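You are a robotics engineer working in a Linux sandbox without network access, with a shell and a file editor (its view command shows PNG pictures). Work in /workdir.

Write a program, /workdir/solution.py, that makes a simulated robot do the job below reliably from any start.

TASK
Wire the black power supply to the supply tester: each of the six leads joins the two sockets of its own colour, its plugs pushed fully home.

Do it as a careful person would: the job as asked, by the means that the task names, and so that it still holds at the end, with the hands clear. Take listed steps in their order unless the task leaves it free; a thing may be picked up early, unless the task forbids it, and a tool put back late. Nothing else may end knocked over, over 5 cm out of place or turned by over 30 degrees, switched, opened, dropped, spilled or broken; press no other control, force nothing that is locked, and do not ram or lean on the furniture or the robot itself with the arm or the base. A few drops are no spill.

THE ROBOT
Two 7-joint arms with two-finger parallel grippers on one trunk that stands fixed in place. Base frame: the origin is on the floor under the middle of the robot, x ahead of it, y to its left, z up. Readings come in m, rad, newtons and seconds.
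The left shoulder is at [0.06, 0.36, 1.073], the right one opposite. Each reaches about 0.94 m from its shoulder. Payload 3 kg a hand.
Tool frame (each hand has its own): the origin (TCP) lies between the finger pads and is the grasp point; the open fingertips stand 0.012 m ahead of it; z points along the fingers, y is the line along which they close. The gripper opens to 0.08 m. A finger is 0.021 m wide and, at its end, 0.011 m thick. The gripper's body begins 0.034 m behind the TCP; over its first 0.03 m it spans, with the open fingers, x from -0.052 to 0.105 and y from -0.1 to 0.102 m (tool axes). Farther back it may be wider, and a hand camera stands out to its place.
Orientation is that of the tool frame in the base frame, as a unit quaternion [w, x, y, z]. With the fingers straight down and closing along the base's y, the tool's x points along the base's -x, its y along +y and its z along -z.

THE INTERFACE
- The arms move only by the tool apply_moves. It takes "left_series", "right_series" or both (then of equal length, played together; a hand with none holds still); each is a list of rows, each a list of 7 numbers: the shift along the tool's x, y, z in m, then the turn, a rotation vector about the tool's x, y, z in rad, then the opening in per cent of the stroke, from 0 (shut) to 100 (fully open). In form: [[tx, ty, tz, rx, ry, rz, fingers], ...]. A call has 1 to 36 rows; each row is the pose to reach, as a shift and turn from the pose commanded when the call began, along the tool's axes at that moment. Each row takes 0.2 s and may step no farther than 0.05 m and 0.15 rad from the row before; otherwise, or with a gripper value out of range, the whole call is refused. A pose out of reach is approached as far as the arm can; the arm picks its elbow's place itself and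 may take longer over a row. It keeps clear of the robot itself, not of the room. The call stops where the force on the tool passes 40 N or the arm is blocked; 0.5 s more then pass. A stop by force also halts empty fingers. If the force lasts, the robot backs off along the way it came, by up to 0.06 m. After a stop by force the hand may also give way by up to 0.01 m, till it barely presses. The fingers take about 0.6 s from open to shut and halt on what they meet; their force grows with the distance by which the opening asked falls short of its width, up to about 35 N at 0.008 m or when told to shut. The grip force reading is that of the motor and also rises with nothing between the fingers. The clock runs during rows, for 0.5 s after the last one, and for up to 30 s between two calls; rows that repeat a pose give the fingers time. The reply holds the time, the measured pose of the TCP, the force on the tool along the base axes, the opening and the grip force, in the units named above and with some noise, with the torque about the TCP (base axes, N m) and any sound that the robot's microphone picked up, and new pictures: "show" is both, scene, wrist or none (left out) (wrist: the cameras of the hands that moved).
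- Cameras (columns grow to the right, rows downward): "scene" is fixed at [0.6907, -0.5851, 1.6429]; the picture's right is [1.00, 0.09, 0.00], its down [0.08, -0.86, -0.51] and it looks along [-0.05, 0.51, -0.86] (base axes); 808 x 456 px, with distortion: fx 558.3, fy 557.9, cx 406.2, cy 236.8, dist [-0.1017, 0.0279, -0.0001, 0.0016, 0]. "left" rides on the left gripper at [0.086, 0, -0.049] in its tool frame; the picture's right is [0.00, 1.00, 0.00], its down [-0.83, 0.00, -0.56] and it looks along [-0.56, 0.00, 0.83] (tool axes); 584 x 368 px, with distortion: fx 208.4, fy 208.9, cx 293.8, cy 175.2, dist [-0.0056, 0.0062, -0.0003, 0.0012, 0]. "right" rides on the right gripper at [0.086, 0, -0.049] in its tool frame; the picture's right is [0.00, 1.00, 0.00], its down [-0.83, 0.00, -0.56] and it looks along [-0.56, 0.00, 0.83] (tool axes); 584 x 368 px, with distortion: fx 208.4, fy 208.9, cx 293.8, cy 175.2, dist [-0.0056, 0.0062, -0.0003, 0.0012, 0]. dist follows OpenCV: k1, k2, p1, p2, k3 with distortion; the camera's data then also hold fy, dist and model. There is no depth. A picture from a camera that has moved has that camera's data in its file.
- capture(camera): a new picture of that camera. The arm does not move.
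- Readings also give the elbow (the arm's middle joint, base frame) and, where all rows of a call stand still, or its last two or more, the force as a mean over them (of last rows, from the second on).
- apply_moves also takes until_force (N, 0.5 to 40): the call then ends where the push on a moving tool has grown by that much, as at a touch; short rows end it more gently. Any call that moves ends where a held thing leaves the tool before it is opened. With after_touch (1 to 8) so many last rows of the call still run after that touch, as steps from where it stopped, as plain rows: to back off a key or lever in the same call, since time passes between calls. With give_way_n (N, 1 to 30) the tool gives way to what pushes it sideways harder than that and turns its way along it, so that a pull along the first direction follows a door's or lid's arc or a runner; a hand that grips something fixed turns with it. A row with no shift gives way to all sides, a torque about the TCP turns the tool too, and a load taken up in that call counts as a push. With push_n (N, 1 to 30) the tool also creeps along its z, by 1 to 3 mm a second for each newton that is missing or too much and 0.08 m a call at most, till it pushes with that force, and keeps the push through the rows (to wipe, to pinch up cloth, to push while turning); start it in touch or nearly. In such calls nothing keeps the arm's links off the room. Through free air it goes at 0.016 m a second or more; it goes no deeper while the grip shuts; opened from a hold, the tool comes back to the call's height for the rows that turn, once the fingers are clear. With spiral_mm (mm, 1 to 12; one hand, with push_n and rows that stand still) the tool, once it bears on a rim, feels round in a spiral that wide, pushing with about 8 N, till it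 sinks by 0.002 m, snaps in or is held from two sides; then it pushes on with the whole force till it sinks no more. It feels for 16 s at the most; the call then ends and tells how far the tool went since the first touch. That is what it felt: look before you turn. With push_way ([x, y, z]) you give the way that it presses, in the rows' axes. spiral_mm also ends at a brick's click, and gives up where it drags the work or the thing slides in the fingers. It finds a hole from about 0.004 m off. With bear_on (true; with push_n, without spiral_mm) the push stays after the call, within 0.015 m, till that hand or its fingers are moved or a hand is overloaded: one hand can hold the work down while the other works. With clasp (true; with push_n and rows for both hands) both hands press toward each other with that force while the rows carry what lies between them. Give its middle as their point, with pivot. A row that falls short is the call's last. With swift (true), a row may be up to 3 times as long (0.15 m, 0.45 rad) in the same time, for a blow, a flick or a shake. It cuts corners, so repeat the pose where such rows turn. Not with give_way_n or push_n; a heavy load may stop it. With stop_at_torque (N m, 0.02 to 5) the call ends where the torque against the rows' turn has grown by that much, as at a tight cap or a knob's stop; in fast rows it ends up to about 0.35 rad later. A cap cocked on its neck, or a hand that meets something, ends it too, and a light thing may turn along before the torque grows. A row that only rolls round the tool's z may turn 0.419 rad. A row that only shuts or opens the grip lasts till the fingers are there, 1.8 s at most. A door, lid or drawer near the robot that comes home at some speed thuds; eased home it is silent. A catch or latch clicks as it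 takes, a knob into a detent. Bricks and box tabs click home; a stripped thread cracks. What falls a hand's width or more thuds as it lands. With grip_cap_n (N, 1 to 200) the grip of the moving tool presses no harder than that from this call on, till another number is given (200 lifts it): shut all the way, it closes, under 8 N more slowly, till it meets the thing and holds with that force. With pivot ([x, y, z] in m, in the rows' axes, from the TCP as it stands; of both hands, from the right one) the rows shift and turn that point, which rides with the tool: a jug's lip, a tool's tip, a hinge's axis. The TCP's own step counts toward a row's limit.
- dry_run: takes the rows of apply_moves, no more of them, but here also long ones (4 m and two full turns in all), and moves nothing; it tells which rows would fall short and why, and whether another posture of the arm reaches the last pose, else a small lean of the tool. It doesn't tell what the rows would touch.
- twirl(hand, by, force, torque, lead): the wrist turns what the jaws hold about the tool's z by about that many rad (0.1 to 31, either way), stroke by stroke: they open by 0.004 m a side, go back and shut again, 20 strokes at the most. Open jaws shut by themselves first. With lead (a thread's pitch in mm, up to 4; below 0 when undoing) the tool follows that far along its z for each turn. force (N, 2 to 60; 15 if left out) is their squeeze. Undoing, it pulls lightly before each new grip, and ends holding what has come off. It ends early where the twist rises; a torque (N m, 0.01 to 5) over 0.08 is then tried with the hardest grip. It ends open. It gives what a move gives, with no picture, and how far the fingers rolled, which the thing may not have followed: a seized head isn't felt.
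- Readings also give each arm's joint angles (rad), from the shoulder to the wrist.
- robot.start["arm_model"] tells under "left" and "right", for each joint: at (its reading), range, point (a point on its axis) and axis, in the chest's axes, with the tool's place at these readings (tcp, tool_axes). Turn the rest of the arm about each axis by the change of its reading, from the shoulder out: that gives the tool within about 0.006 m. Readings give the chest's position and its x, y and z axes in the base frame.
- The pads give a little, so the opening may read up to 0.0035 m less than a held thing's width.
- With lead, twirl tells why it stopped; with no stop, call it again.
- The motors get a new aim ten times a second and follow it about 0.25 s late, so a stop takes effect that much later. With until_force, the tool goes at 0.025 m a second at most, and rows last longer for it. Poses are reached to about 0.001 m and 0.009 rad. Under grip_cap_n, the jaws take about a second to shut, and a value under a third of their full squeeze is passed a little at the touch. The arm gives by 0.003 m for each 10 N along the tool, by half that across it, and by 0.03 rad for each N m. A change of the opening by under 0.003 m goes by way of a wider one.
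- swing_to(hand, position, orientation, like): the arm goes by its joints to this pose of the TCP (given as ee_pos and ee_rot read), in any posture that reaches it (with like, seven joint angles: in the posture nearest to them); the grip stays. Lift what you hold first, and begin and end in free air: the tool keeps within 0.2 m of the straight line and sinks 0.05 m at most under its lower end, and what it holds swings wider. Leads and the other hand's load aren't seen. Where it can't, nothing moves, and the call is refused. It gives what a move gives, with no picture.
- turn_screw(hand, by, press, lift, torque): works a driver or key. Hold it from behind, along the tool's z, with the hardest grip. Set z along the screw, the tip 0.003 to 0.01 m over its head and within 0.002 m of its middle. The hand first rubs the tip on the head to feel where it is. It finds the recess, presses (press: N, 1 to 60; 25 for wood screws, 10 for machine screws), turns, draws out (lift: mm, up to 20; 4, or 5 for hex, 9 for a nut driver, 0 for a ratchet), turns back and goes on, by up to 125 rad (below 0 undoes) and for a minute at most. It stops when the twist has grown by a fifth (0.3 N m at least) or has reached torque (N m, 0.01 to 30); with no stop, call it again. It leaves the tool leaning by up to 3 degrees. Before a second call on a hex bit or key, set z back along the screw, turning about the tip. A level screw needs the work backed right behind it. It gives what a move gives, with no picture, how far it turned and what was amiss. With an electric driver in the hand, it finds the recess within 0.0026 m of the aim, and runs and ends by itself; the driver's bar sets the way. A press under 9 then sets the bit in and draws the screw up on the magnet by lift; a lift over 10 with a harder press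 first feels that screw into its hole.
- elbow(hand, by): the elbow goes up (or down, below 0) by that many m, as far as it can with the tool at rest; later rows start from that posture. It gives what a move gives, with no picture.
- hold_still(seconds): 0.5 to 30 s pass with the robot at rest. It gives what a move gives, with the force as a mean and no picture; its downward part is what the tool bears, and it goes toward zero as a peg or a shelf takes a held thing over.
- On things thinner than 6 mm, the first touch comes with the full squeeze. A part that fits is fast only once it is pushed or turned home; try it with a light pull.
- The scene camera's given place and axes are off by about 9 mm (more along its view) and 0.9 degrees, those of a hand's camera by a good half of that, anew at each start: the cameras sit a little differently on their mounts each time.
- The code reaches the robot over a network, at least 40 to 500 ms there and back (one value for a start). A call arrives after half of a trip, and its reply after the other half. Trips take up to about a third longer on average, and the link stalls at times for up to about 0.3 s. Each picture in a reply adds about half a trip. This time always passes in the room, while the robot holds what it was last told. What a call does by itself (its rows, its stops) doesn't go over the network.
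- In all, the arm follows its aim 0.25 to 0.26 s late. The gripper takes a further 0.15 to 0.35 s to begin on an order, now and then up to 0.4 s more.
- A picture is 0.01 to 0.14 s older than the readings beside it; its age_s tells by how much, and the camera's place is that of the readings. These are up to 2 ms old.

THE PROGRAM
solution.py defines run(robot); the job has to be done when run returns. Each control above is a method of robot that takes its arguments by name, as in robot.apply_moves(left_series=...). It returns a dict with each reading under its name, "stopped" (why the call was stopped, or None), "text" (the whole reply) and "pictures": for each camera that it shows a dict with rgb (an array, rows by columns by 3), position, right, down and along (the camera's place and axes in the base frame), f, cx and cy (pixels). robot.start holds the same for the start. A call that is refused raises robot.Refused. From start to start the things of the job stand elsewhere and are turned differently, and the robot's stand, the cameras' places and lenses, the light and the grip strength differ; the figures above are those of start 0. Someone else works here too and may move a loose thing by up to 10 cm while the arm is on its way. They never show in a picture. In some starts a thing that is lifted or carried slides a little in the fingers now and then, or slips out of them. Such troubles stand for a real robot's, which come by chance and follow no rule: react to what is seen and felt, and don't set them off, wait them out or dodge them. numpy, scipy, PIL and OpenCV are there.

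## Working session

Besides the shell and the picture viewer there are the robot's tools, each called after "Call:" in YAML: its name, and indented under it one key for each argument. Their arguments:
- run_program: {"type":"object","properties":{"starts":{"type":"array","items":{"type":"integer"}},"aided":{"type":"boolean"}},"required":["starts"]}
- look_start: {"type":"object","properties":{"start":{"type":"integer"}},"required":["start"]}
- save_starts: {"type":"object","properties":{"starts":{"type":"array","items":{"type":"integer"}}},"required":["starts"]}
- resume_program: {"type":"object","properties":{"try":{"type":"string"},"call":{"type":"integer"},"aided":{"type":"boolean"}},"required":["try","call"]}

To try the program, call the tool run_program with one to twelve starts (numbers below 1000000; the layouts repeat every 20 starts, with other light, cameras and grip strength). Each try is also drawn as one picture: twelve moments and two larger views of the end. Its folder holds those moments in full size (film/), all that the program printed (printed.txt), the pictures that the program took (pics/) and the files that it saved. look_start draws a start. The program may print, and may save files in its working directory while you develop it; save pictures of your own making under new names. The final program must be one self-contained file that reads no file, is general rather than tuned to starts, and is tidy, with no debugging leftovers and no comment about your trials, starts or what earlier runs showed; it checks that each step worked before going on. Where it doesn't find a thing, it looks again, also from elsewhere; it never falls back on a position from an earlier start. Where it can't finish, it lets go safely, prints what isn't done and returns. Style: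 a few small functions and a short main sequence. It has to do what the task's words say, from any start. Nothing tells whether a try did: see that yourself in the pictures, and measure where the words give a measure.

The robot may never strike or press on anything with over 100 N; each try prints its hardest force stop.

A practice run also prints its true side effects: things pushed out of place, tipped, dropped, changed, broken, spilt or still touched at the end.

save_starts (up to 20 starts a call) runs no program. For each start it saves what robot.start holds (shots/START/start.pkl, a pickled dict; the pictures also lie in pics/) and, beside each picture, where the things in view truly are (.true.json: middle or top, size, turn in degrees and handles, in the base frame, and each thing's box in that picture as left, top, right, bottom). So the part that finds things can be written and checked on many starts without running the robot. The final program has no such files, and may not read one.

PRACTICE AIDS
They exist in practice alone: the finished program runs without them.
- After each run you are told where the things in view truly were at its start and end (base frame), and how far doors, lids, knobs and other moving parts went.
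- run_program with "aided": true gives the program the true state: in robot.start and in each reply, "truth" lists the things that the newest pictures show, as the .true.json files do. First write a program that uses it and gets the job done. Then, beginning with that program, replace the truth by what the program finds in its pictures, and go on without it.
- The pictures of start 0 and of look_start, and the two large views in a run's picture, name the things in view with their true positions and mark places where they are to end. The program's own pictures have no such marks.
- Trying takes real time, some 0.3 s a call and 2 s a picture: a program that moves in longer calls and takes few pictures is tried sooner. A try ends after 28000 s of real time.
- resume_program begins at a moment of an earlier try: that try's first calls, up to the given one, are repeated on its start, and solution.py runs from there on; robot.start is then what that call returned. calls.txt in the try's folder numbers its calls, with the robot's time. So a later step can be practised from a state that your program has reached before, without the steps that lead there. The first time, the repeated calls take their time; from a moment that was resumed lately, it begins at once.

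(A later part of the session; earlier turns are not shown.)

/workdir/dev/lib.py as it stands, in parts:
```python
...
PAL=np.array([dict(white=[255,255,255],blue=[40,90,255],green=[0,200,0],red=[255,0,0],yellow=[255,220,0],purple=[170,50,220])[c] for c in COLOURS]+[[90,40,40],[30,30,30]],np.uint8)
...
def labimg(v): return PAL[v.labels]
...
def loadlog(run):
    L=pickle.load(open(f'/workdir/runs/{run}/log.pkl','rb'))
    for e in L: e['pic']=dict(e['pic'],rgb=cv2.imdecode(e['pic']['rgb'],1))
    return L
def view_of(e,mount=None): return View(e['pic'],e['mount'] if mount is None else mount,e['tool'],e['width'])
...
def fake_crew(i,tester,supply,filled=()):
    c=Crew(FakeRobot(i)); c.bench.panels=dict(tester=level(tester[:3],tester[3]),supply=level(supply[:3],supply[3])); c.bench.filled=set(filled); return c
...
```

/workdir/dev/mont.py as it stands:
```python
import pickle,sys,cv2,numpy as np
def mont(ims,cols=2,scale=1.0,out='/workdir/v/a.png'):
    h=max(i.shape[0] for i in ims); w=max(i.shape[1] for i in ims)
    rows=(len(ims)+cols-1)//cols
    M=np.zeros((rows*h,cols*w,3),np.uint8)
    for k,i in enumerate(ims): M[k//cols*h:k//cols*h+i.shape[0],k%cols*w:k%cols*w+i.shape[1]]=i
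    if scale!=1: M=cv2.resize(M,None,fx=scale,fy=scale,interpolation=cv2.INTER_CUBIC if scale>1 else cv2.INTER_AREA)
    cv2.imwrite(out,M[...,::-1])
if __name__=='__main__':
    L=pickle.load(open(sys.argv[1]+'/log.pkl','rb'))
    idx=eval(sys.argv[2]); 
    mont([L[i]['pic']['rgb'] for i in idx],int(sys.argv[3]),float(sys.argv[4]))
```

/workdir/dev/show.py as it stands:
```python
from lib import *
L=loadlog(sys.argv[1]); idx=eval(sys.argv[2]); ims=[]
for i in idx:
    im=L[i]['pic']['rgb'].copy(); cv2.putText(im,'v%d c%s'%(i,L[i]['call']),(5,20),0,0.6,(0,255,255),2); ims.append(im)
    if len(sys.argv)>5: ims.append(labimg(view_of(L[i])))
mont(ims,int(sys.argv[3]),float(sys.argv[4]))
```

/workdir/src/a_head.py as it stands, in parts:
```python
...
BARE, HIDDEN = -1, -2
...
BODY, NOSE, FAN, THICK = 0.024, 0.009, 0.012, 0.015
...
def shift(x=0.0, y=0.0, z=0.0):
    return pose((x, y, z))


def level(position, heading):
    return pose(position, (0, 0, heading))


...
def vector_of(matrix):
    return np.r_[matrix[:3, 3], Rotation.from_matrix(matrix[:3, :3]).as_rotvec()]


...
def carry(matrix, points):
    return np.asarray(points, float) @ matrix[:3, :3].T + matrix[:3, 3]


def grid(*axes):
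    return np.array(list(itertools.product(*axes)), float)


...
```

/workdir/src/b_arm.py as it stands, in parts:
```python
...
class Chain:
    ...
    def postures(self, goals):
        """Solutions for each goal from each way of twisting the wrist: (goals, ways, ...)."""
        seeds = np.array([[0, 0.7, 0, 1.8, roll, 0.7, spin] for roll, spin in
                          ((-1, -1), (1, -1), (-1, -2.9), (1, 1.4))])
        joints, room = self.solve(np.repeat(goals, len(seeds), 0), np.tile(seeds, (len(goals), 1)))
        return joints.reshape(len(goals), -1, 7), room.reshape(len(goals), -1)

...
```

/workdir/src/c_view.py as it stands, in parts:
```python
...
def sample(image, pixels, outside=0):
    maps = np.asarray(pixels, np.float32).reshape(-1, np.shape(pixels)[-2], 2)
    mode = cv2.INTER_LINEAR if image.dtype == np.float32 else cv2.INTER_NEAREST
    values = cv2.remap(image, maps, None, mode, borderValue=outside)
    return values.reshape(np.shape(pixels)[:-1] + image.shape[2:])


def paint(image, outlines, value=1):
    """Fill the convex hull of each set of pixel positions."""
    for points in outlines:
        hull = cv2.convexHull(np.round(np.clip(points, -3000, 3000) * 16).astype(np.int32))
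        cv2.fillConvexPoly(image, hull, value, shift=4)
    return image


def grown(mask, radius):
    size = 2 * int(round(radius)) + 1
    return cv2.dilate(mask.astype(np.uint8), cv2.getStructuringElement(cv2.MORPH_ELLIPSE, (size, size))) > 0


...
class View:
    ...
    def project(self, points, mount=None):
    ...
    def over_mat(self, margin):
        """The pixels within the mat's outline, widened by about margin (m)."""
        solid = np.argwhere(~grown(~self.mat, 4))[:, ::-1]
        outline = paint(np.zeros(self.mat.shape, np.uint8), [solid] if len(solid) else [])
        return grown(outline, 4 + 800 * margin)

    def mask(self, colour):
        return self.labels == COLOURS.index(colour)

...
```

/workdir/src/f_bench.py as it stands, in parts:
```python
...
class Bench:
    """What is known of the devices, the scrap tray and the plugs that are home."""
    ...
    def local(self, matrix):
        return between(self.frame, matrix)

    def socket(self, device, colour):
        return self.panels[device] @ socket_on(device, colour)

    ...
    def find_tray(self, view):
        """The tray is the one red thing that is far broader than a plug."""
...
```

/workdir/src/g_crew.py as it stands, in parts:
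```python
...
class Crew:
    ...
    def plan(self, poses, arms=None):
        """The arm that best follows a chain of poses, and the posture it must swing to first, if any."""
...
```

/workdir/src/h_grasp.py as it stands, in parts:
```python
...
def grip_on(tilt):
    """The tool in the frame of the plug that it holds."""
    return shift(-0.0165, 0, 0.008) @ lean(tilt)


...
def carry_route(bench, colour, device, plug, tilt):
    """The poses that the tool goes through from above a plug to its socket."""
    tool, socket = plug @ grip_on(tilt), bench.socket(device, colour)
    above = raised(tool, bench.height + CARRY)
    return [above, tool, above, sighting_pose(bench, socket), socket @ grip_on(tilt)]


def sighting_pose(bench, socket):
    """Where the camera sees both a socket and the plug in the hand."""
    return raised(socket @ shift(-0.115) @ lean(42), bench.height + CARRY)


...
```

```bash
cd /workdir; sed 's/  */ /g' runs/008_start5/notes.txt | cut -c1-170; python3 dev/show.py 008_start5 "range(0,len(L))" 5 0.62
```

```text
[1 568 v-1] travel right False 0.0034 [ 0.5 -0. 0.2 2.6 0.1 0.4 -3.3]
[2 569 v0] scan -0.08 0.22 True
[5 576 v0] travel right True 0.0014 [-1.1 0.5 1.1 2.2 -0.6 0.6 -3.4]
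[6 576 v1] scan -0.08 -0.08 True
[9 586 v1] travel right True 0.003 [-0.1 0. 0. 2.6 1.7 0.5 0.8]
[10 587 v2] scan -0.25 -0.06 True
[11 590 v2] travel right False 0.0013 [ 0.2 -0.3 0.4 2.9 2.7 0.3 0.5]
[12 591 v3] scan -0.25 0.2 True
[12 591 v3] track supply 24 [-0.0006 0.0002 0.0369]
[12 591 v3] track tester 22 [-0.0015 0.0014 0.0111]
[12 591 v3] plug red 0.8695 0.9783 [-0.0953 0.177 0.0073 0.0147 0.0426 -0.1669] err [-0.7 1.6 1.7] -0 tilt 90
[12 591 v3] plug red 0.8405 0.8646 [-0.0982 0.1397 0.0071 -0.0344 0.1032 -0.1287] err [-0.9 1.1 1.5] -2 tilt 90
[15 604 v3] travel right True 0.0013 [ 0.7 0.4 -0.2 2.6 -0.2 -0.4 -3. ]
[16 604 v4] plug red 0.8318 0.8061 [-0.0969 0.1775 0.0074 -0.0039 -0.0309 -0.1736] err [-2.4 1.8 1.8] -0 tilt 90
[16 604 v4] plug red 0.7272 0.7396 [-0.0985 0.1398 0.0068 -0.1066 -0.0967 -0.086 ] err [-1.2 1.2 1.2] 1 tilt 90
[22 617 v4] pinch 0.029 [-0.0011 -0. -0.001 -0.0054 0.0003 0.0003] 0.7572 [ 1.1 -0.6 0.4]
[23 618 v4] width 0.0224 0.023 30
[26 625 v7] step [-0.1 0.8 0.4]
[27 627 v9] step [ 0.7 -0.2 -0.5]
[28 629 v11] step [-0.2 -0.3 0.1]
[29 630 v13] step [-0.5 0.1 0.7]
[30 632 v15] step [-0.2 0. -0.5]
[31 634 v16] track tester 87 [ 0.0024 -0.002 -0.0074]
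[36 644 v16] ready [-0.0132 0.0008 -0.0006 -0.0048 0.0028 -0.0017] [-1. -0.3 0.4]
[37 649 v16] apply_moves snap stopped in row 4 (right hand): it sank and bears again, or is held from two sides; the commanded pose is now t ['the right tool went since t
[37 649 v16] pushed True [-0.0016 -0.0014 0.0008 -0.0056 0.0239 -0.0106] [-1.3 -1.5 0.2]
[38 650 v16] pull 0 -0.0017 0.7729
[39 652 v16] pull 1 -0.0017 0.2533
[40 654 v16] pull 2 -0.0017 3.5851
[41 655 v16] pull 3 -0.0017 6.0398
[42 657 v16] pull 4 -0.0019 7.7828
[43 658 v16] pull 5 -0.0019 8.1466
[44 660 v16] pull 6 -0.0031 8.8152
[45 661 v16] pull 7 -0.0031 7.3964
[46 663 v16] pull 8 -0.0043 8.3358
[47 664 v16] pull 9 -0.0052 8.8538
[48 666 v16] pull 10 -0.0078 3.1636
[49 667 v16] pull 11 -0.0079 2.8621
[50 669 v16] apply_moves pop None []
[50 669 v16] pull 12 -0.0097 -0.1139
[53 672 v17] track tester 85 [ 0.0004 -0.0001 0.0015]
[57 682 v17] ready [-0.013 -0.0003 -0.0001 -0.0014 -0.0031 0.0004] [-1. -0.3 0.3]
[58 686 v17] apply_moves snap stopped in row 4 (right hand): it sank and bears again, or is held from two sides; the commanded pose is now t ['the right tool went since t
[58 686 v17] pushed True [-0.0024 -0.0014 0.0007 -0.0017 0.0234 -0.0019] [-1.1 -0.1 0.2]
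[63 697 v17] travel right True 0.0028 [ 0.5 -0. 0.1 2.6 0.1 0.3 -3.3]
[64 698 v18] scan -0.08 0.22 True
[67 704 v18] travel right True 0.0026 [-1.1 0.6 1.1 2.2 -0.6 0.6 -3.4]
[68 705 v19] scan -0.08 -0.08 True
[71 715 v19] travel right True 0.0008 [-0.1 0. 0. 2.6 1.7 0.5 0.8]
[72 716 v20] scan -0.25 -0.06 True
[73 719 v20] travel right False 0.0023 [ 0.2 -0.2 0.4 2.9 2.7 0.3 0.5]
[74 720 v21] scan -0.25 0.2 True
[74 720 v21] cpu 8.1823
```

View /workdir/v/a.png

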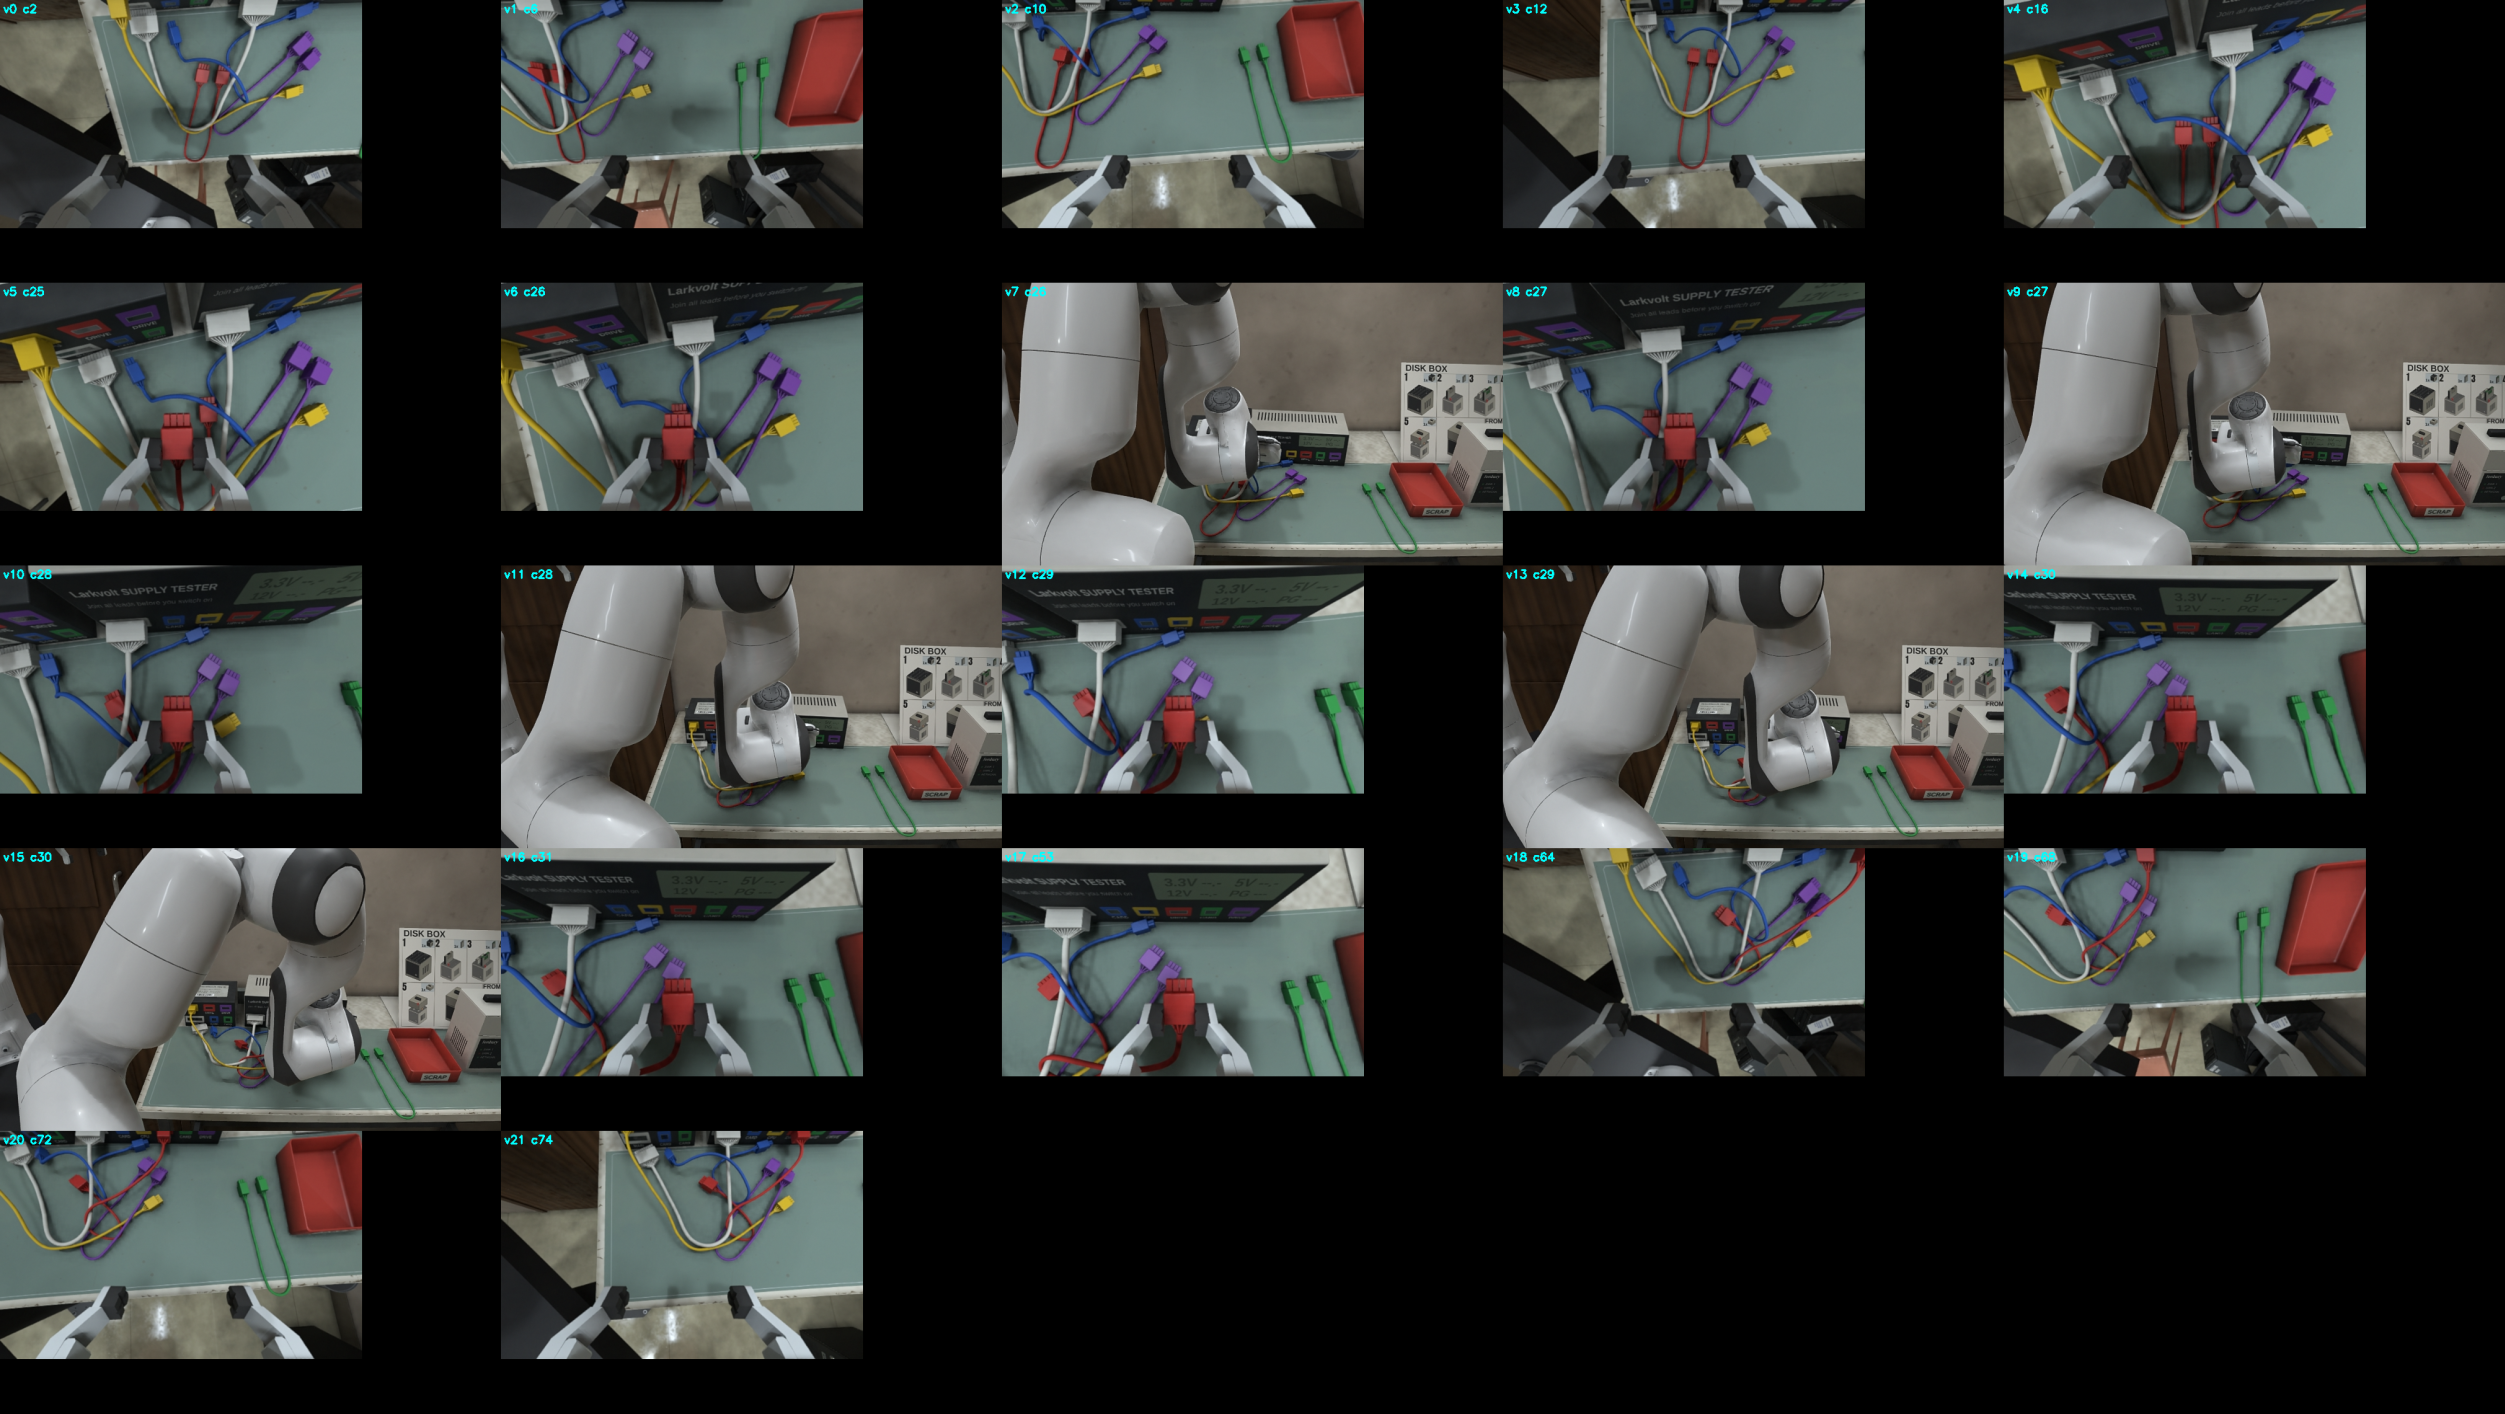

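```bash
cd /workdir && cat > dev/t14.py <<'E'
from lib import *
L=loadlog('008_start5')
P=pickle.load(open('/workdir/runs/008_start5/panels.pkl','rb'))
bench=Bench(P['tester']); bench.panels=P
idx=eval(sys.argv[1])
views=[view_of(L[i]) for i in idx]
bench.find_tray(views[1]); print(bench.tray and (vector_of(bench.local(bench.tray[0][0])),bench.tray[0][1]))
def box_mask(view,boxes):
    shapes=[view.project(carry(foot, grid((-0.5, 0.5), (-0.5, 0.5), (0, 1)) * size)) for foot,size in boxes]
    return paint(np.zeros(view.labels.shape,np.uint8),shapes)>0
def carve(views):
    t=time.time()
    ax=np.arange(-0.34,0.12,0.002),np.arange(-0.38,0.4,0.002),np.arange(0.001,0.1,0.002)
    pts=carry(bench.frame,np.stack(np.meshgrid(*ax,indexing='ij'),-1).reshape(-1,3)).astype(np.float32)
    votes=[]
    for v in views:
        lab=v.labels.copy()
        lab[v.mask('white')&~v.over_mat(0)]=HIDDEN
        lab[v.mask('red')&grown(box_mask(v,bench.tray),3)]=HIDDEN
        lab=np.where((lab==BARE)&grown(lab>=0,1),HIDDEN,lab).astype(np.int16)
        px=v.project(pts)
        l=np.concatenate([sample(lab,p,HIDDEN) for p in np.array_split(px,1+len(px)//30000)])
        keep=l!=BARE
        pts=pts[keep]; votes=[x[keep] for x in votes]+[l[keep]]
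        print(len(pts),time.time()-t)
    votes=np.array(votes)
    counts=np.array([(votes==k).sum(0) for k in range(6)])
    return carry(np.linalg.inv(bench.frame),pts),counts.argmax(0),counts.max(0),votes
pts,col,n,votes=carve(views)
def draw(pts,col):
    im=np.zeros((480+130,820,3),np.uint8)+40
    o=np.argsort(pts[:,2])
    for p,c in zip(pts[o],col[o]):
        k=0.45+0.55*min(1,p[2]/0.05)
        cv2.circle(im,(int((0.41-p[1])*1000),int((0.13-p[0])*1000)),1,(PAL[c]*k).tolist(),-1)
        cv2.circle(im,(int((0.41-p[1])*1000),600-int(p[2]*1000)),1,PAL[c].tolist(),-1)
    return im
mont([draw(pts[n>=k],col[n>=k]) for k in (2,3)]+[labimg(v) for v in views[:2]],2,1.0)
E
python3 dev/t14.py "[18,19,20,21]"
```

```text
(array([-0.111, -0.34 ,  0.   ,  0.   ,  0.   ,  0.069]), (np.float64(0.19038957631587983), np.float64(0.1430537430047989), 0.033))
3167335 4.792293548583984
2322839 5.387017488479614
2069730 5.832541465759277
1926403 6.183993577957153
```

View /workdir/v/a.png

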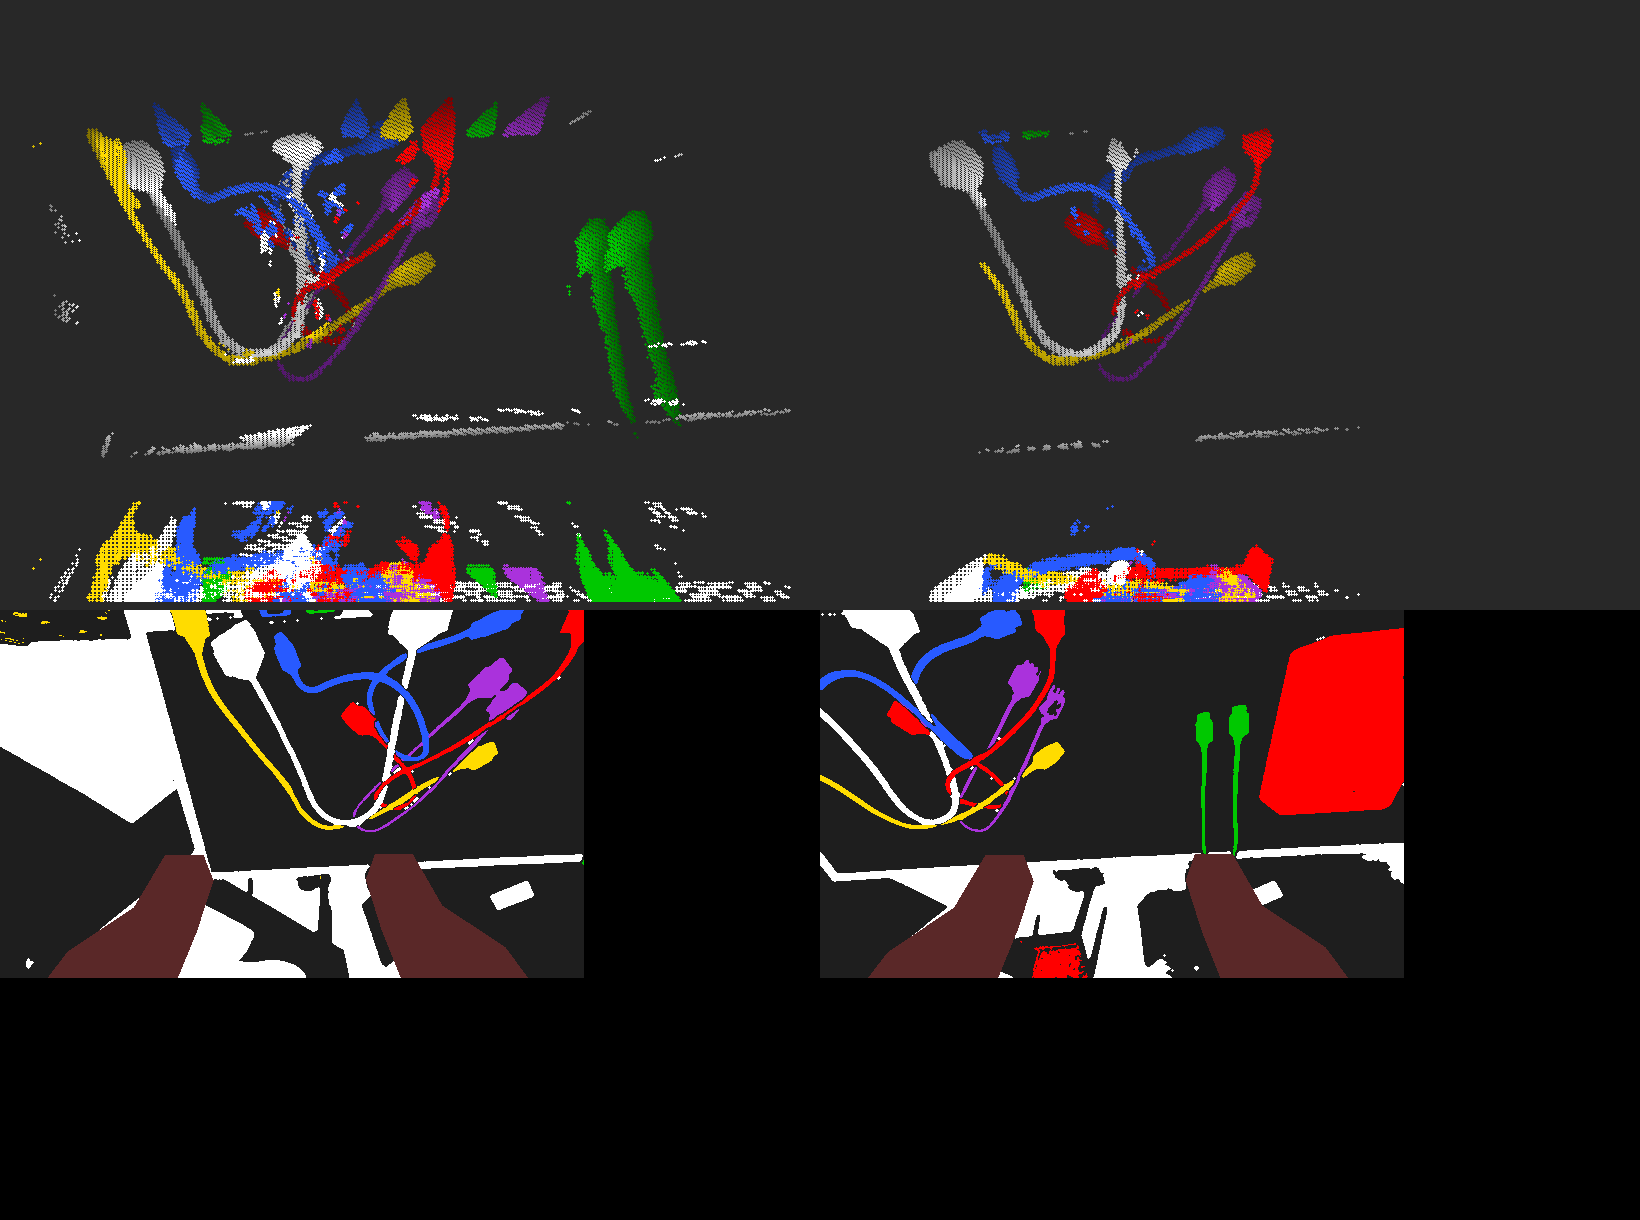

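```bash
cd /workdir && cat > dev/t15.py <<'E'
from lib import *
P=pickle.load(open('/workdir/dev/panels.pkl','rb'))
for i in eval(sys.argv[1]):
    T=P[i]; S=T@shift(0,0.25)
    c=fake_crew(i,vector_of(T)[[0,1,2,5]],vector_of(S)[[0,1,2,5]])
    b=c.bench
    print('start',i,'shoulders',carry(np.linalg.inv(T),[(0.06,0.36,0),(0.06,-0.36,0)])[:,:2].ravel())
    t=time.time()
    for x in (-0.13,-0.22):
      for y in (0.25,0.1,-0.05,-0.15):
        row=[]
        for dev in ('supply','tester'):
          s=''
          for h in range(-120,121,30):
            plug=T@level((x,y,THICK/2),np.radians(h))
            p=c.plan(carry_route(b,'red',dev,plug,30))
            s+=p[0].side[0] if p else '.'
          row.append(s)
        print(x,y,*row,sep='\t')
    print(time.time()-t)
E
python3 dev/t15.py "[0,5,2]" > /tmp/a.txt & python3 dev/t15.py "[13,16,8]" > /tmp/b.txt; wait; paste /tmp/a.txt /tmp/b.txt
```

```text
start 0 shoulders [-0.182  0.82  -0.7    0.32 ]	start 13 shoulders [-0.008  0.54  -0.728  0.565]
-0.13	0.25	rllllllll	...rrrrrr	-0.13	0.25	...rrllll	...llllll
-0.13	0.1	llllllrrr	...rrrrrr	-0.13	0.1	.lrrrllll	.llllllll
-0.13	-0.05	rll.rrrrr	...rrrrrr	-0.13	-0.05	lrrrlllll	lllllllll
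-0.13	-0.15	rrr.rrr..	..rrrrr..	-0.13	-0.15	llllll...	llllll...
-0.22	0.25	rllllllll	...rrrrrr	-0.22	0.25	..lrlllll	..lllllll
-0.22	0.1	lllllrrrr	...rrrrrr	-0.22	0.1	.llrlllll	.llllllll
-0.22	-0.05	rllrrrrrr	...rrrrrr	-0.22	-0.05	lrrrlllll	lllllllll
-0.22	-0.15	rrrrrrrr.	..rrrrrr.	-0.22	-0.15	llrll....	lllll....
36.69769811630249	37.442824602127075
start 5 shoulders [-0.163  0.807 -0.625  0.255]	start 16 shoulders [-0.036  0.658 -0.756  0.658]
-0.13	0.25	.llllllll	rrrr.rrrr	-0.13	0.25	rrlllllll	.llllllll
-0.13	0.1	llllll...	rrrrrrrrr	-0.13	0.1	lllllllll	lllllllll
-0.13	-0.05	lll......	rrrrrrrrr	-0.13	-0.05	lllll....	lllll....
-0.13	-0.15	rrrrr....	rrrrrrrrr	-0.13	-0.15	llll.....	llll.....
-0.22	0.25	lllllllll	rr...rrrr	-0.22	0.25	rllllllll	.llllllll
-0.22	0.1	llllll...	rrrrrrrrr	-0.22	0.1	rllllllll	lllllllll
-0.22	-0.05	lll......	rrr.rrrrr	-0.22	-0.05	lllll....	lllll....
-0.22	-0.15	rrr......	rrrrrrrrr	-0.22	-0.15	lll......	lll......
34.828866958618164	31.061275959014893
start 2 shoulders [-0.213  0.847 -0.695  0.312]	start 8 shoulders [-0.121  0.808 -0.621  0.29 ]
-0.13	0.25	rllllllll	...rrrrrr	-0.13	0.25	.llllllll	...r.rrrr
-0.13	0.1	lllllrrrr	...rrrrrr	-0.13	0.1	llllll...	...rrrrrr
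-0.13	-0.05	rrr.rrrrr	...rrrrrr	-0.13	-0.05	lll.r....	...rrrrrr
-0.13	-0.15	rrr.rrr..	..rrrrr..	-0.13	-0.15	rrrrr....	...rrrrrr
-0.22	0.25	lllllllll	...rrrrrr	-0.22	0.25	lllllllll	.....rrrr
-0.22	0.1	lllllrrrr	...rrrrrr	-0.22	0.1	lllll....	...rrrrrr
-0.22	-0.05	rrrrrrrrr	...rrrrrr	-0.22	-0.05	lll......	....rrrrr
-0.22	-0.15	rrrrrrrrr	...rrrrrr	-0.22	-0.15	rrrr.....	...rrrrrr
35.933372020721436	37.30561900138855
```

```bash
cd /workdir && cat > dev/t16.py <<'E'
from lib import *
P=pickle.load(open('/workdir/dev/panels.pkl','rb'))
np.set_printoptions(precision=2)
for i in (5,8):
    T=P[i]; S=T@shift(0,0.25)
    c=fake_crew(i,vector_of(T)[[0,1,2,5]],vector_of(S)[[0,1,2,5]])
    b=c.bench; arm=c.arms[1]
    if i==5: print(arm.chain.limits.T)
    for name,g in [('sight',sighting_pose(b,b.socket('supply','red')))]+[(f'{col} {t}',b.socket('supply',col)@grip_on(t)) for col in ('red','green') for t in (30,40)]+[(f'pick{y} {t}',T@shift(-0.1,y,.0075)@grip_on(t)) for y in (-0.1,0.1) for t in (30,40)]:
        j,r=arm.chain.postures(g[None])
        print(i,name,*[f'{jj} {rr:.2f}' for jj,rr in zip(j[0],r[0]) if rr>-1],sep=' | ')
E
python3 dev/t16.py
```

```text
[[-2.86 -1.73 -2.86  0.1  -2.86 -0.58 -3.65]
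 [ 2.86  1.73  2.86  3.04  2.86  3.12  2.08]]
5 | sight | [-0.29  0.51  0.85  2.36 -2.68  0.33 -0.84] 0.18 | [ 1.5   0.44 -0.71  2.35  2.74  0.3   0.68] 0.12 | [-0.42  0.59  0.95  2.38 -2.61  0.37 -0.99] 0.25 | [ 1.54  0.45 -0.74  2.35  2.72  0.31  0.72] 0.14
5 | red 30 | [ 0.39  0.62  0.14  2.01 -1.74 -0.03 -1.61] 0.55 | [ 0.65  0.66  0.19  1.85  2.21 -0.2   0.95] 0.38 | [ 0.85  0.63 -0.34  2.13 -1.13 -0.26 -2.04] 0.31 | [ 0.71  0.63  0.15  1.95  1.87 -0.16  1.34] 0.42
5 | red 40 | [ 0.1   0.67  0.5   1.99 -2.48  0.18 -0.99] 0.38 | [ 1.19  0.65 -0.42  1.98  2.52  0.16  0.89] 0.35 | [ 0.03  0.69  0.57  2.   -2.44  0.21 -1.08] 0.43 | [ 1.22  0.65 -0.44  1.98  2.5   0.17  0.92] 0.36
5 | green 30 | [ 0.28  0.75  0.17  1.88 -2.05 -0.05 -1.41] 0.52 | [ 0.6   0.73  0.14  1.83  2.19 -0.1   0.91] 0.48 | [ 0.7   0.73 -0.26  2.12 -0.86 -0.33 -2.4 ] 0.24 | [ 0.72  0.71  0.02  1.89  2.01 -0.03  1.16] 0.54
5 | green 40 | [-0.14  0.85  0.64  1.94 -2.54  0.23 -1.17] 0.32 | [ 0.98  0.71 -0.31  1.94  2.55  0.23  0.74] 0.32 | [ 1.01  0.72 -0.34  1.95  2.53  0.24  0.78] 0.33
5 | pick-0.1 30 | [-0.21  0.94  0.09  1.57 -2.26 -0.42 -1.64] 0.16 | [ 0.17  0.71 -0.03  1.96  1.53  0.29  1.13] 0.86 | [-0.72  0.97  0.61  2.   -1.16  0.04 -3.09] 0.56 | [0.1  0.71 0.03 1.96 1.49 0.25 1.14] 0.83
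5 | pick-0.1 40 | [-0.66  1.06  0.55  1.71 -2.23 -0.2  -2.02] 0.38 | [0.04 0.71 0.05 1.95 1.87 0.37 0.73] 0.95 | [-0.56  0.96  0.39  1.95 -1.26 -0.3  -2.92] 0.27 | [-0.02  0.72  0.12  1.95  1.86  0.34  0.72] 0.91
5 | pick0.1 30 | [-0.39  0.79  0.58  2.09 -2.4   0.09 -1.49] 0.46 | [0.46 0.6  0.02 2.12 2.31 0.14 0.63] 0.55 | [ 0.31  0.68 -0.08  2.4  -0.59 -0.49 -2.98] 0.09 | [ 0.53  0.6  -0.04  2.13  2.28  0.16  0.69] 0.59
5 | pick0.1 40 | [-0.8   1.08  0.92  2.19 -2.61  0.33 -1.65] 0.25 | [ 0.48  0.57 -0.06  2.2   2.56  0.37  0.36] 0.30 | [ 0.54  0.57 -0.11  2.21  2.55  0.38  0.4 ] 0.31
8 | sight | [-0.46  0.62  0.98  2.37 -2.66  0.34 -1.05] 0.21 | [ 1.26  0.37 -0.5   2.35  2.75  0.3   0.51] 0.12 | [-0.55  0.7   1.04  2.39 -2.59  0.39 -1.19] 0.27 | [ 1.3   0.37 -0.53  2.36  2.73  0.3   0.54] 0.13
8 | red 30 | [ 0.44  0.62  0.09  2.   -1.79 -0.08 -1.6 ] 0.49 | [ 0.6   0.65  0.26  1.87  2.17 -0.19  0.93] 0.39 | [ 0.78  0.61 -0.27  2.15 -1.07 -0.27 -2.18] 0.31 | [ 0.72  0.61  0.15  1.98  1.82 -0.12  1.34] 0.46
8 | red 40 | [ 0.02  0.71  0.58  1.99 -2.49  0.17 -1.09] 0.37 | [ 1.1   0.61 -0.32  1.99  2.51  0.17  0.8 ] 0.35 | [ 0.86  0.66 -0.25  2.3  -0.37 -0.54 -2.8 ] 0.04 | [ 1.13  0.62 -0.35  2.    2.49  0.18  0.83] 0.37
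8 | green 30 | [ 0.28  0.76  0.17  1.86 -2.07 -0.08 -1.45] 0.49 | [ 0.55  0.73  0.2   1.85  2.11 -0.1   0.91] 0.48 | [ 0.63  0.72 -0.19  2.12 -0.88 -0.32 -2.47] 0.25 | [ 0.69  0.71  0.06  1.91  1.96 -0.02  1.14] 0.55
8 | green 40 | [-0.19  0.9   0.69  1.94 -2.53  0.21 -1.28] 0.33 | [ 0.88  0.69 -0.2   1.94  2.52  0.22  0.66] 0.35 | [ 0.61  0.77 -0.1   2.22 -0.38 -0.57 -2.95] 0.00 | [ 0.92  0.69 -0.24  1.95  2.49  0.24  0.7 ] 0.37
8 | pick-0.1 30 | [-0.14  1.01  0.05  1.43 -2.33 -0.5  -1.57] 0.07 | [ 0.2   0.74 -0.06  1.91  1.44  0.33  1.18] 0.89 | [-0.76  1.05  0.72  1.94 -1.14  0.14 -3.21] 0.44 | [0.13 0.74 0.02 1.91 1.39 0.29 1.2 ] 0.87
8 | pick-0.1 40 | [-0.5   1.06  0.41  1.58 -2.22 -0.33 -1.97] 0.25 | [0.08 0.74 0.03 1.9  1.76 0.4  0.81] 0.97 | [-0.8   1.14  0.7   1.91 -1.34 -0.04 -3.1 ] 0.53 | [0.   0.74 0.11 1.9  1.73 0.36 0.8 ] 0.93
8 | pick0.1 30 | [-0.37  0.81  0.56  2.06 -2.36  0.04 -1.59] 0.50 | [0.41 0.61 0.08 2.11 2.2  0.13 0.66] 0.66 | [ 0.25  0.69 -0.04  2.36 -0.69 -0.46 -2.98] 0.12 | [0.46 0.6  0.03 2.12 2.18 0.15 0.7 ] 0.68
8 | pick0.1 40 | [-0.78  1.11  0.91  2.14 -2.57  0.27 -1.75] 0.30 | [0.39 0.58 0.02 2.18 2.47 0.35 0.35] 0.39 | [ 0.44  0.58 -0.02  2.18  2.46  0.36  0.38] 0.40
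```

```bash
cd /workdir && sed -i 's/socket @ shift(-0.115) @ lean(42)/socket @ shift(-0.12) @ lean(32)/' src/h_grasp.py && sed -i 's/for x in (-0.13,-0.22)/for x in (-0.15,)/' dev/t15.py && (python3 dev/t15.py "[0,5,2,3,7]" > /tmp/a.txt & python3 dev/t15.py "[13,16,8,4,19]" > /tmp/b.txt; wait; paste /tmp/a.txt /tmp/b.txt)
```

```text
start 0 shoulders [-0.182  0.82  -0.7    0.32 ]	start 13 shoulders [-0.008  0.54  -0.728  0.565]
-0.15	0.25	rllllllll	rr.rrrrrr	-0.15	0.25	rrrrrllll	...llllll
-0.15	0.1	llllllrrr	rrrrrrrrr	-0.15	0.1	rrrrrllll	.llllllll
-0.15	-0.05	rllrrrrrr	rrrrrrrrr	-0.15	-0.05	lrrrrllll	lllllllll
-0.15	-0.15	rrrrrrr..	rrrrrrr..	-0.15	-0.15	.lllll...	llllll...
16.800838947296143	13.659308433532715
start 5 shoulders [-0.163  0.807 -0.625  0.255]	start 16 shoulders [-0.036  0.658 -0.756  0.658]
-0.15	0.25	rrlllllll	rrrr.rrrr	-0.15	0.25	rrlllllll	.llllllll
-0.15	0.1	llllllrrr	rrrrrrrrr	-0.15	0.1	lllllllll	lllllllll
-0.15	-0.05	rllrrrrrr	rrrrrrrrr	-0.15	-0.05	lllll....	lllll....
-0.15	-0.15	rrrrrrrrr	rrrrrrrrr	-0.15	-0.15	llll.....	llll.....
16.505154132843018	14.089107513427734
start 2 shoulders [-0.213  0.847 -0.695  0.312]	start 8 shoulders [-0.121  0.808 -0.621  0.29 ]
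-0.15	0.25	rllllllll	r..rrrrrr	-0.15	0.25	rrlllllll	...rrrrrr
-0.15	0.1	lllllrrrr	rrrrrrrrr	-0.15	0.1	llllllrrr	...rrrrrr
-0.15	-0.05	rrrrrrrrr	rrrrrrrrr	-0.15	-0.05	rllrrrrrr	...rrrrrr
-0.15	-0.15	rrrrrrr..	rrrrrrr..	-0.15	-0.15	rrrrrrrrr	..rrrrrrr
13.664905786514282	16.483974933624268
start 3 shoulders [-0.12   0.797 -0.602  0.262]	start 4 shoulders [-0.15   0.797 -0.632  0.262]
-0.15	0.25	rllllllll	rrrr.rrrr	-0.15	0.25	rrlllllll	rrrr.rrrr
-0.15	0.1	llllllrrr	rrrrrrrrr	-0.15	0.1	llllllrrr	rrrrrrrrr
-0.15	-0.05	rllrrrrrr	rrrrrrrrr	-0.15	-0.05	rllrrrrrr	rrrrrrrrr
-0.15	-0.15	rrrrrrrrr	rrrrrrrrr	-0.15	-0.15	rrrrrrrrr	rrrrrrrrr
13.888893365859985	14.656245946884155
start 7 shoulders [-0.121  0.819 -0.639  0.319]	start 19 shoulders [-0.165  0.789 -0.628  0.238]
-0.15	0.25	rrlllllll	...r.rrrr	-0.15	0.25	rrlllllll	rrrr.rrrr
-0.15	0.1	lllllrrrr	...rrrrrr	-0.15	0.1	rlllllrrr	rrrrrrrrr
-0.15	-0.05	rlrrrrrrr	.r.rrrrrr	-0.15	-0.05	rlllrrrrr	rrrrrrrrr
-0.15	-0.15	rrrrrrrr.	rrrrrrrr.	-0.15	-0.15	rrrrrrrrr	rrrrrrrrr
13.69495177268982	13.641034364700317
```

```bash
cd /workdir && for r in 006_start0 007_start0 007_start5 007_start8 007_start13; do echo $r; grep "\] hold" runs/$r/notes.txt | sed 's/  */ /g' | cut -c1-120; grep -i "slid\|slip\|left the tool" runs/$r/notes.txt | cut -c1-150; done; grep -n "force stop\|40 N\|passed" runs/007_start0/notes.txt | head; cat runs/007_start0/printed.txt | tail -5
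```

```text
006_start0
[28 66 v10] hold 0.7963 [ 0.8 -0.2 -1.4] [ 0. -3.3 -0.7] err [-0.9 -0.3 2.7] -1 tilt 103
[50 121 v13] hold 0.7959 [-0.2 -0. -3.1] [ 0.2 -5.8 -0.4] err [-0.2 -0.3 0.8] -0 tilt 92
[72 178 v16] hold 0.6264 [ 0.4 -0.2 0.2] [ 0.1 -7.6 0.3] err [-0.7 -0.2 3.6] -0 tilt 102
007_start0
[28 71 v10] hold 0.6667 [ 0.4 -0.5 -1. ] [ 0. -4.1 -0.6] err [-1.3 0.5 2.8] 1 tilt 103
[50 125 v13] hold 0.8182 [ 1.1 -0.6 -1.5] [-0.1 -3.7 -1.1] err [-1.8 -0.1 3.2] 1 tilt 102
[213 562 v43] hold 0.9016 [ 0.2 -1.9 -1.2] [-0. -4.1 0.1] err [0.4 0.4 2.6] 0 tilt 96
[292 777 v53] hold 0.9298 [-0.4 -1.6 -1.5] [-0. -3.3 -0.5] err [ 1.3 -0.3 0.7] 0 tilt 95
[314 839 v56] hold 0.6885 [ 1. -1.7 -0.9] [-0. -5.3 -0.5] err [-0.3 0.7 3.5] 1 tilt 102
[336 895 v59] hold 0.8793 [ 1.2 -1.6 -1.7] [ 0. -3.4 0.4] err [-0.8 -0.4 4.2] 0 tilt 102
[85 208 v19]    apply_moves None stopped in row 1 (left hand): the held thing left the tool; the commanded pose is now the measured one []
007_start5
[28 64 v10] hold 0.7636 [ 0.2 -0.3 -1.3] [-0.1 -3.3 0.8] err [-1.3 0. 2.7] -0 tilt 97
[78 174 v21] hold 0.7011 [-0.5 -0.6 -0. ] [-0.3 -2.7 -0.4] err [-1.8 -0.3 3.3] 1 tilt 102
[100 220 v24] hold 0.7262 [-0.3 -0.1 0.1] [-0.2 -9.2 1.1] err [-1.4 -0.8 3.4] -1 tilt 100
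[189 441 v41] hold 0.8209 [-0.2 2.2 -1.6] [ 0.1 -6.3 -0.4] err [-0.3 -0.1 1.6] 0 tilt 91
[217 505 v44] hold 0.7755 [-2.2 -0.5 -0.1] [ 0.1 -5.1 -0.6] err [ 0.9 -0.1 2.7] -0 tilt 109
[243 568 v47] hold 0.8136 [ 0.4 1.8 -1.1] [-0. -3.4 0.9] err [-1.4 0.5 4. ] -0 tilt 102
[266 628 v50] hold 0.9123 [-0.9 1.8 -1.2] [ 0.2 -2.2 0. ] err [-0. -0.4 3.6] -1 tilt 102
007_start8
[40 95 v12] hold 0.7636 [ 0.4 -0.5 -0.7] [ 0.2 -1.8 -1.3] err [-2.4 0.2 3. ] 0 tilt 102
[61 144 v15] hold 0.7778 [ 0.5 -0.5 -1. ] [-0.1 -4.6 0.7] err [-1.2 -0.4 1.7] -0 tilt 96
[113 265 v24] hold 0.7907 [-0.9 -0.9 1.1] [ 0.1 -13.2 -0.5] err [-1.6 0.4 2.8] 1 tilt 102
[228 543 v45] hold 0.7966 [-0.8 -0.4 -3.1] [ 0. -2.9 1. ] err [-1.5 -0. 1.8] -0 tilt 97
[294 719 v54] hold 0.7692 [ 0.5 -0.2 3.6] [0.1 0.6 0.7] err [-0.9 -0.7 -3.1] -0 tilt 104
[333 817 v60] hold 0.8667 [-0.1 -0.4 -1.4] [-0. -2.2 1. ] err [-1.8 -0.2 3.5] -0 tilt 103
007_start13
[28 62 v10] hold 0.7586 [ 0.5 -0. -1.7] [ 0. -6.7 0.5] err [-0.2 -0.5 1.1] -0 tilt 92
[62 134 v15] hold 0.7931 [ 1.1 -0.5 -2.2] [-0.1 -1.4 -0.9] err [-1.7 0.5 2.8] 1 tilt 102
[103 219 v21] hold 0.7841 [-0.3 -0. 0.6] [ 0.3 -10.7 -0.2] err [-1. -0.2 3.2] -1 tilt 102
[124 266 v24] hold 0.7841 [-1. -0. 0.1] [ 0.6 -9.3 -0.4] err [0.2 0.5 3.1] 0 tilt 100
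[196 438 v36] hold 0.7636 [ 0.7 -0.4 -1.2] [-0.2 -2.9 1. ] 
[263 600 v48] hold 0.9667 [-0.3 -0. -1. ] [-0.1 -5. 0.1] err [-0.4 -0.3 3.2] 1 tilt 104
[321 718 v57] hold 0.8852 [ 0.4 0.1 -1.3] [ 0.1 -4.2 1.6] err [-1.2 -0.1 3.3] -1 tilt 102
242:[298 792 v53]    apply_moves snap stopped in row 4 (right hand): the force on the tool passed its limit at 40 N (the readings are from after the ['the right tool went since the first touch: [0.0046, 0.006, 0.0003]']
260:[320 857 v56]    apply_moves snap stopped in row 4 (right hand): the force on the tool passed its limit at 40 N (the readings are from after the ['the right tool went since the first touch: [0.0058, 0.0071, 0.0005]']
Trying again: no loose purple plug is to be seen.
Trying again: no loose purple plug is to be seen.
Trying again: no loose purple plug is to be seen.
Trying again: no loose purple plug is to be seen.
[('supply', 'blue'), ('supply', 'red'), ('supply', 'yellow'), ('tester', 'blue'), ('tester', 'red'), ('tester', 'yellow')]
```

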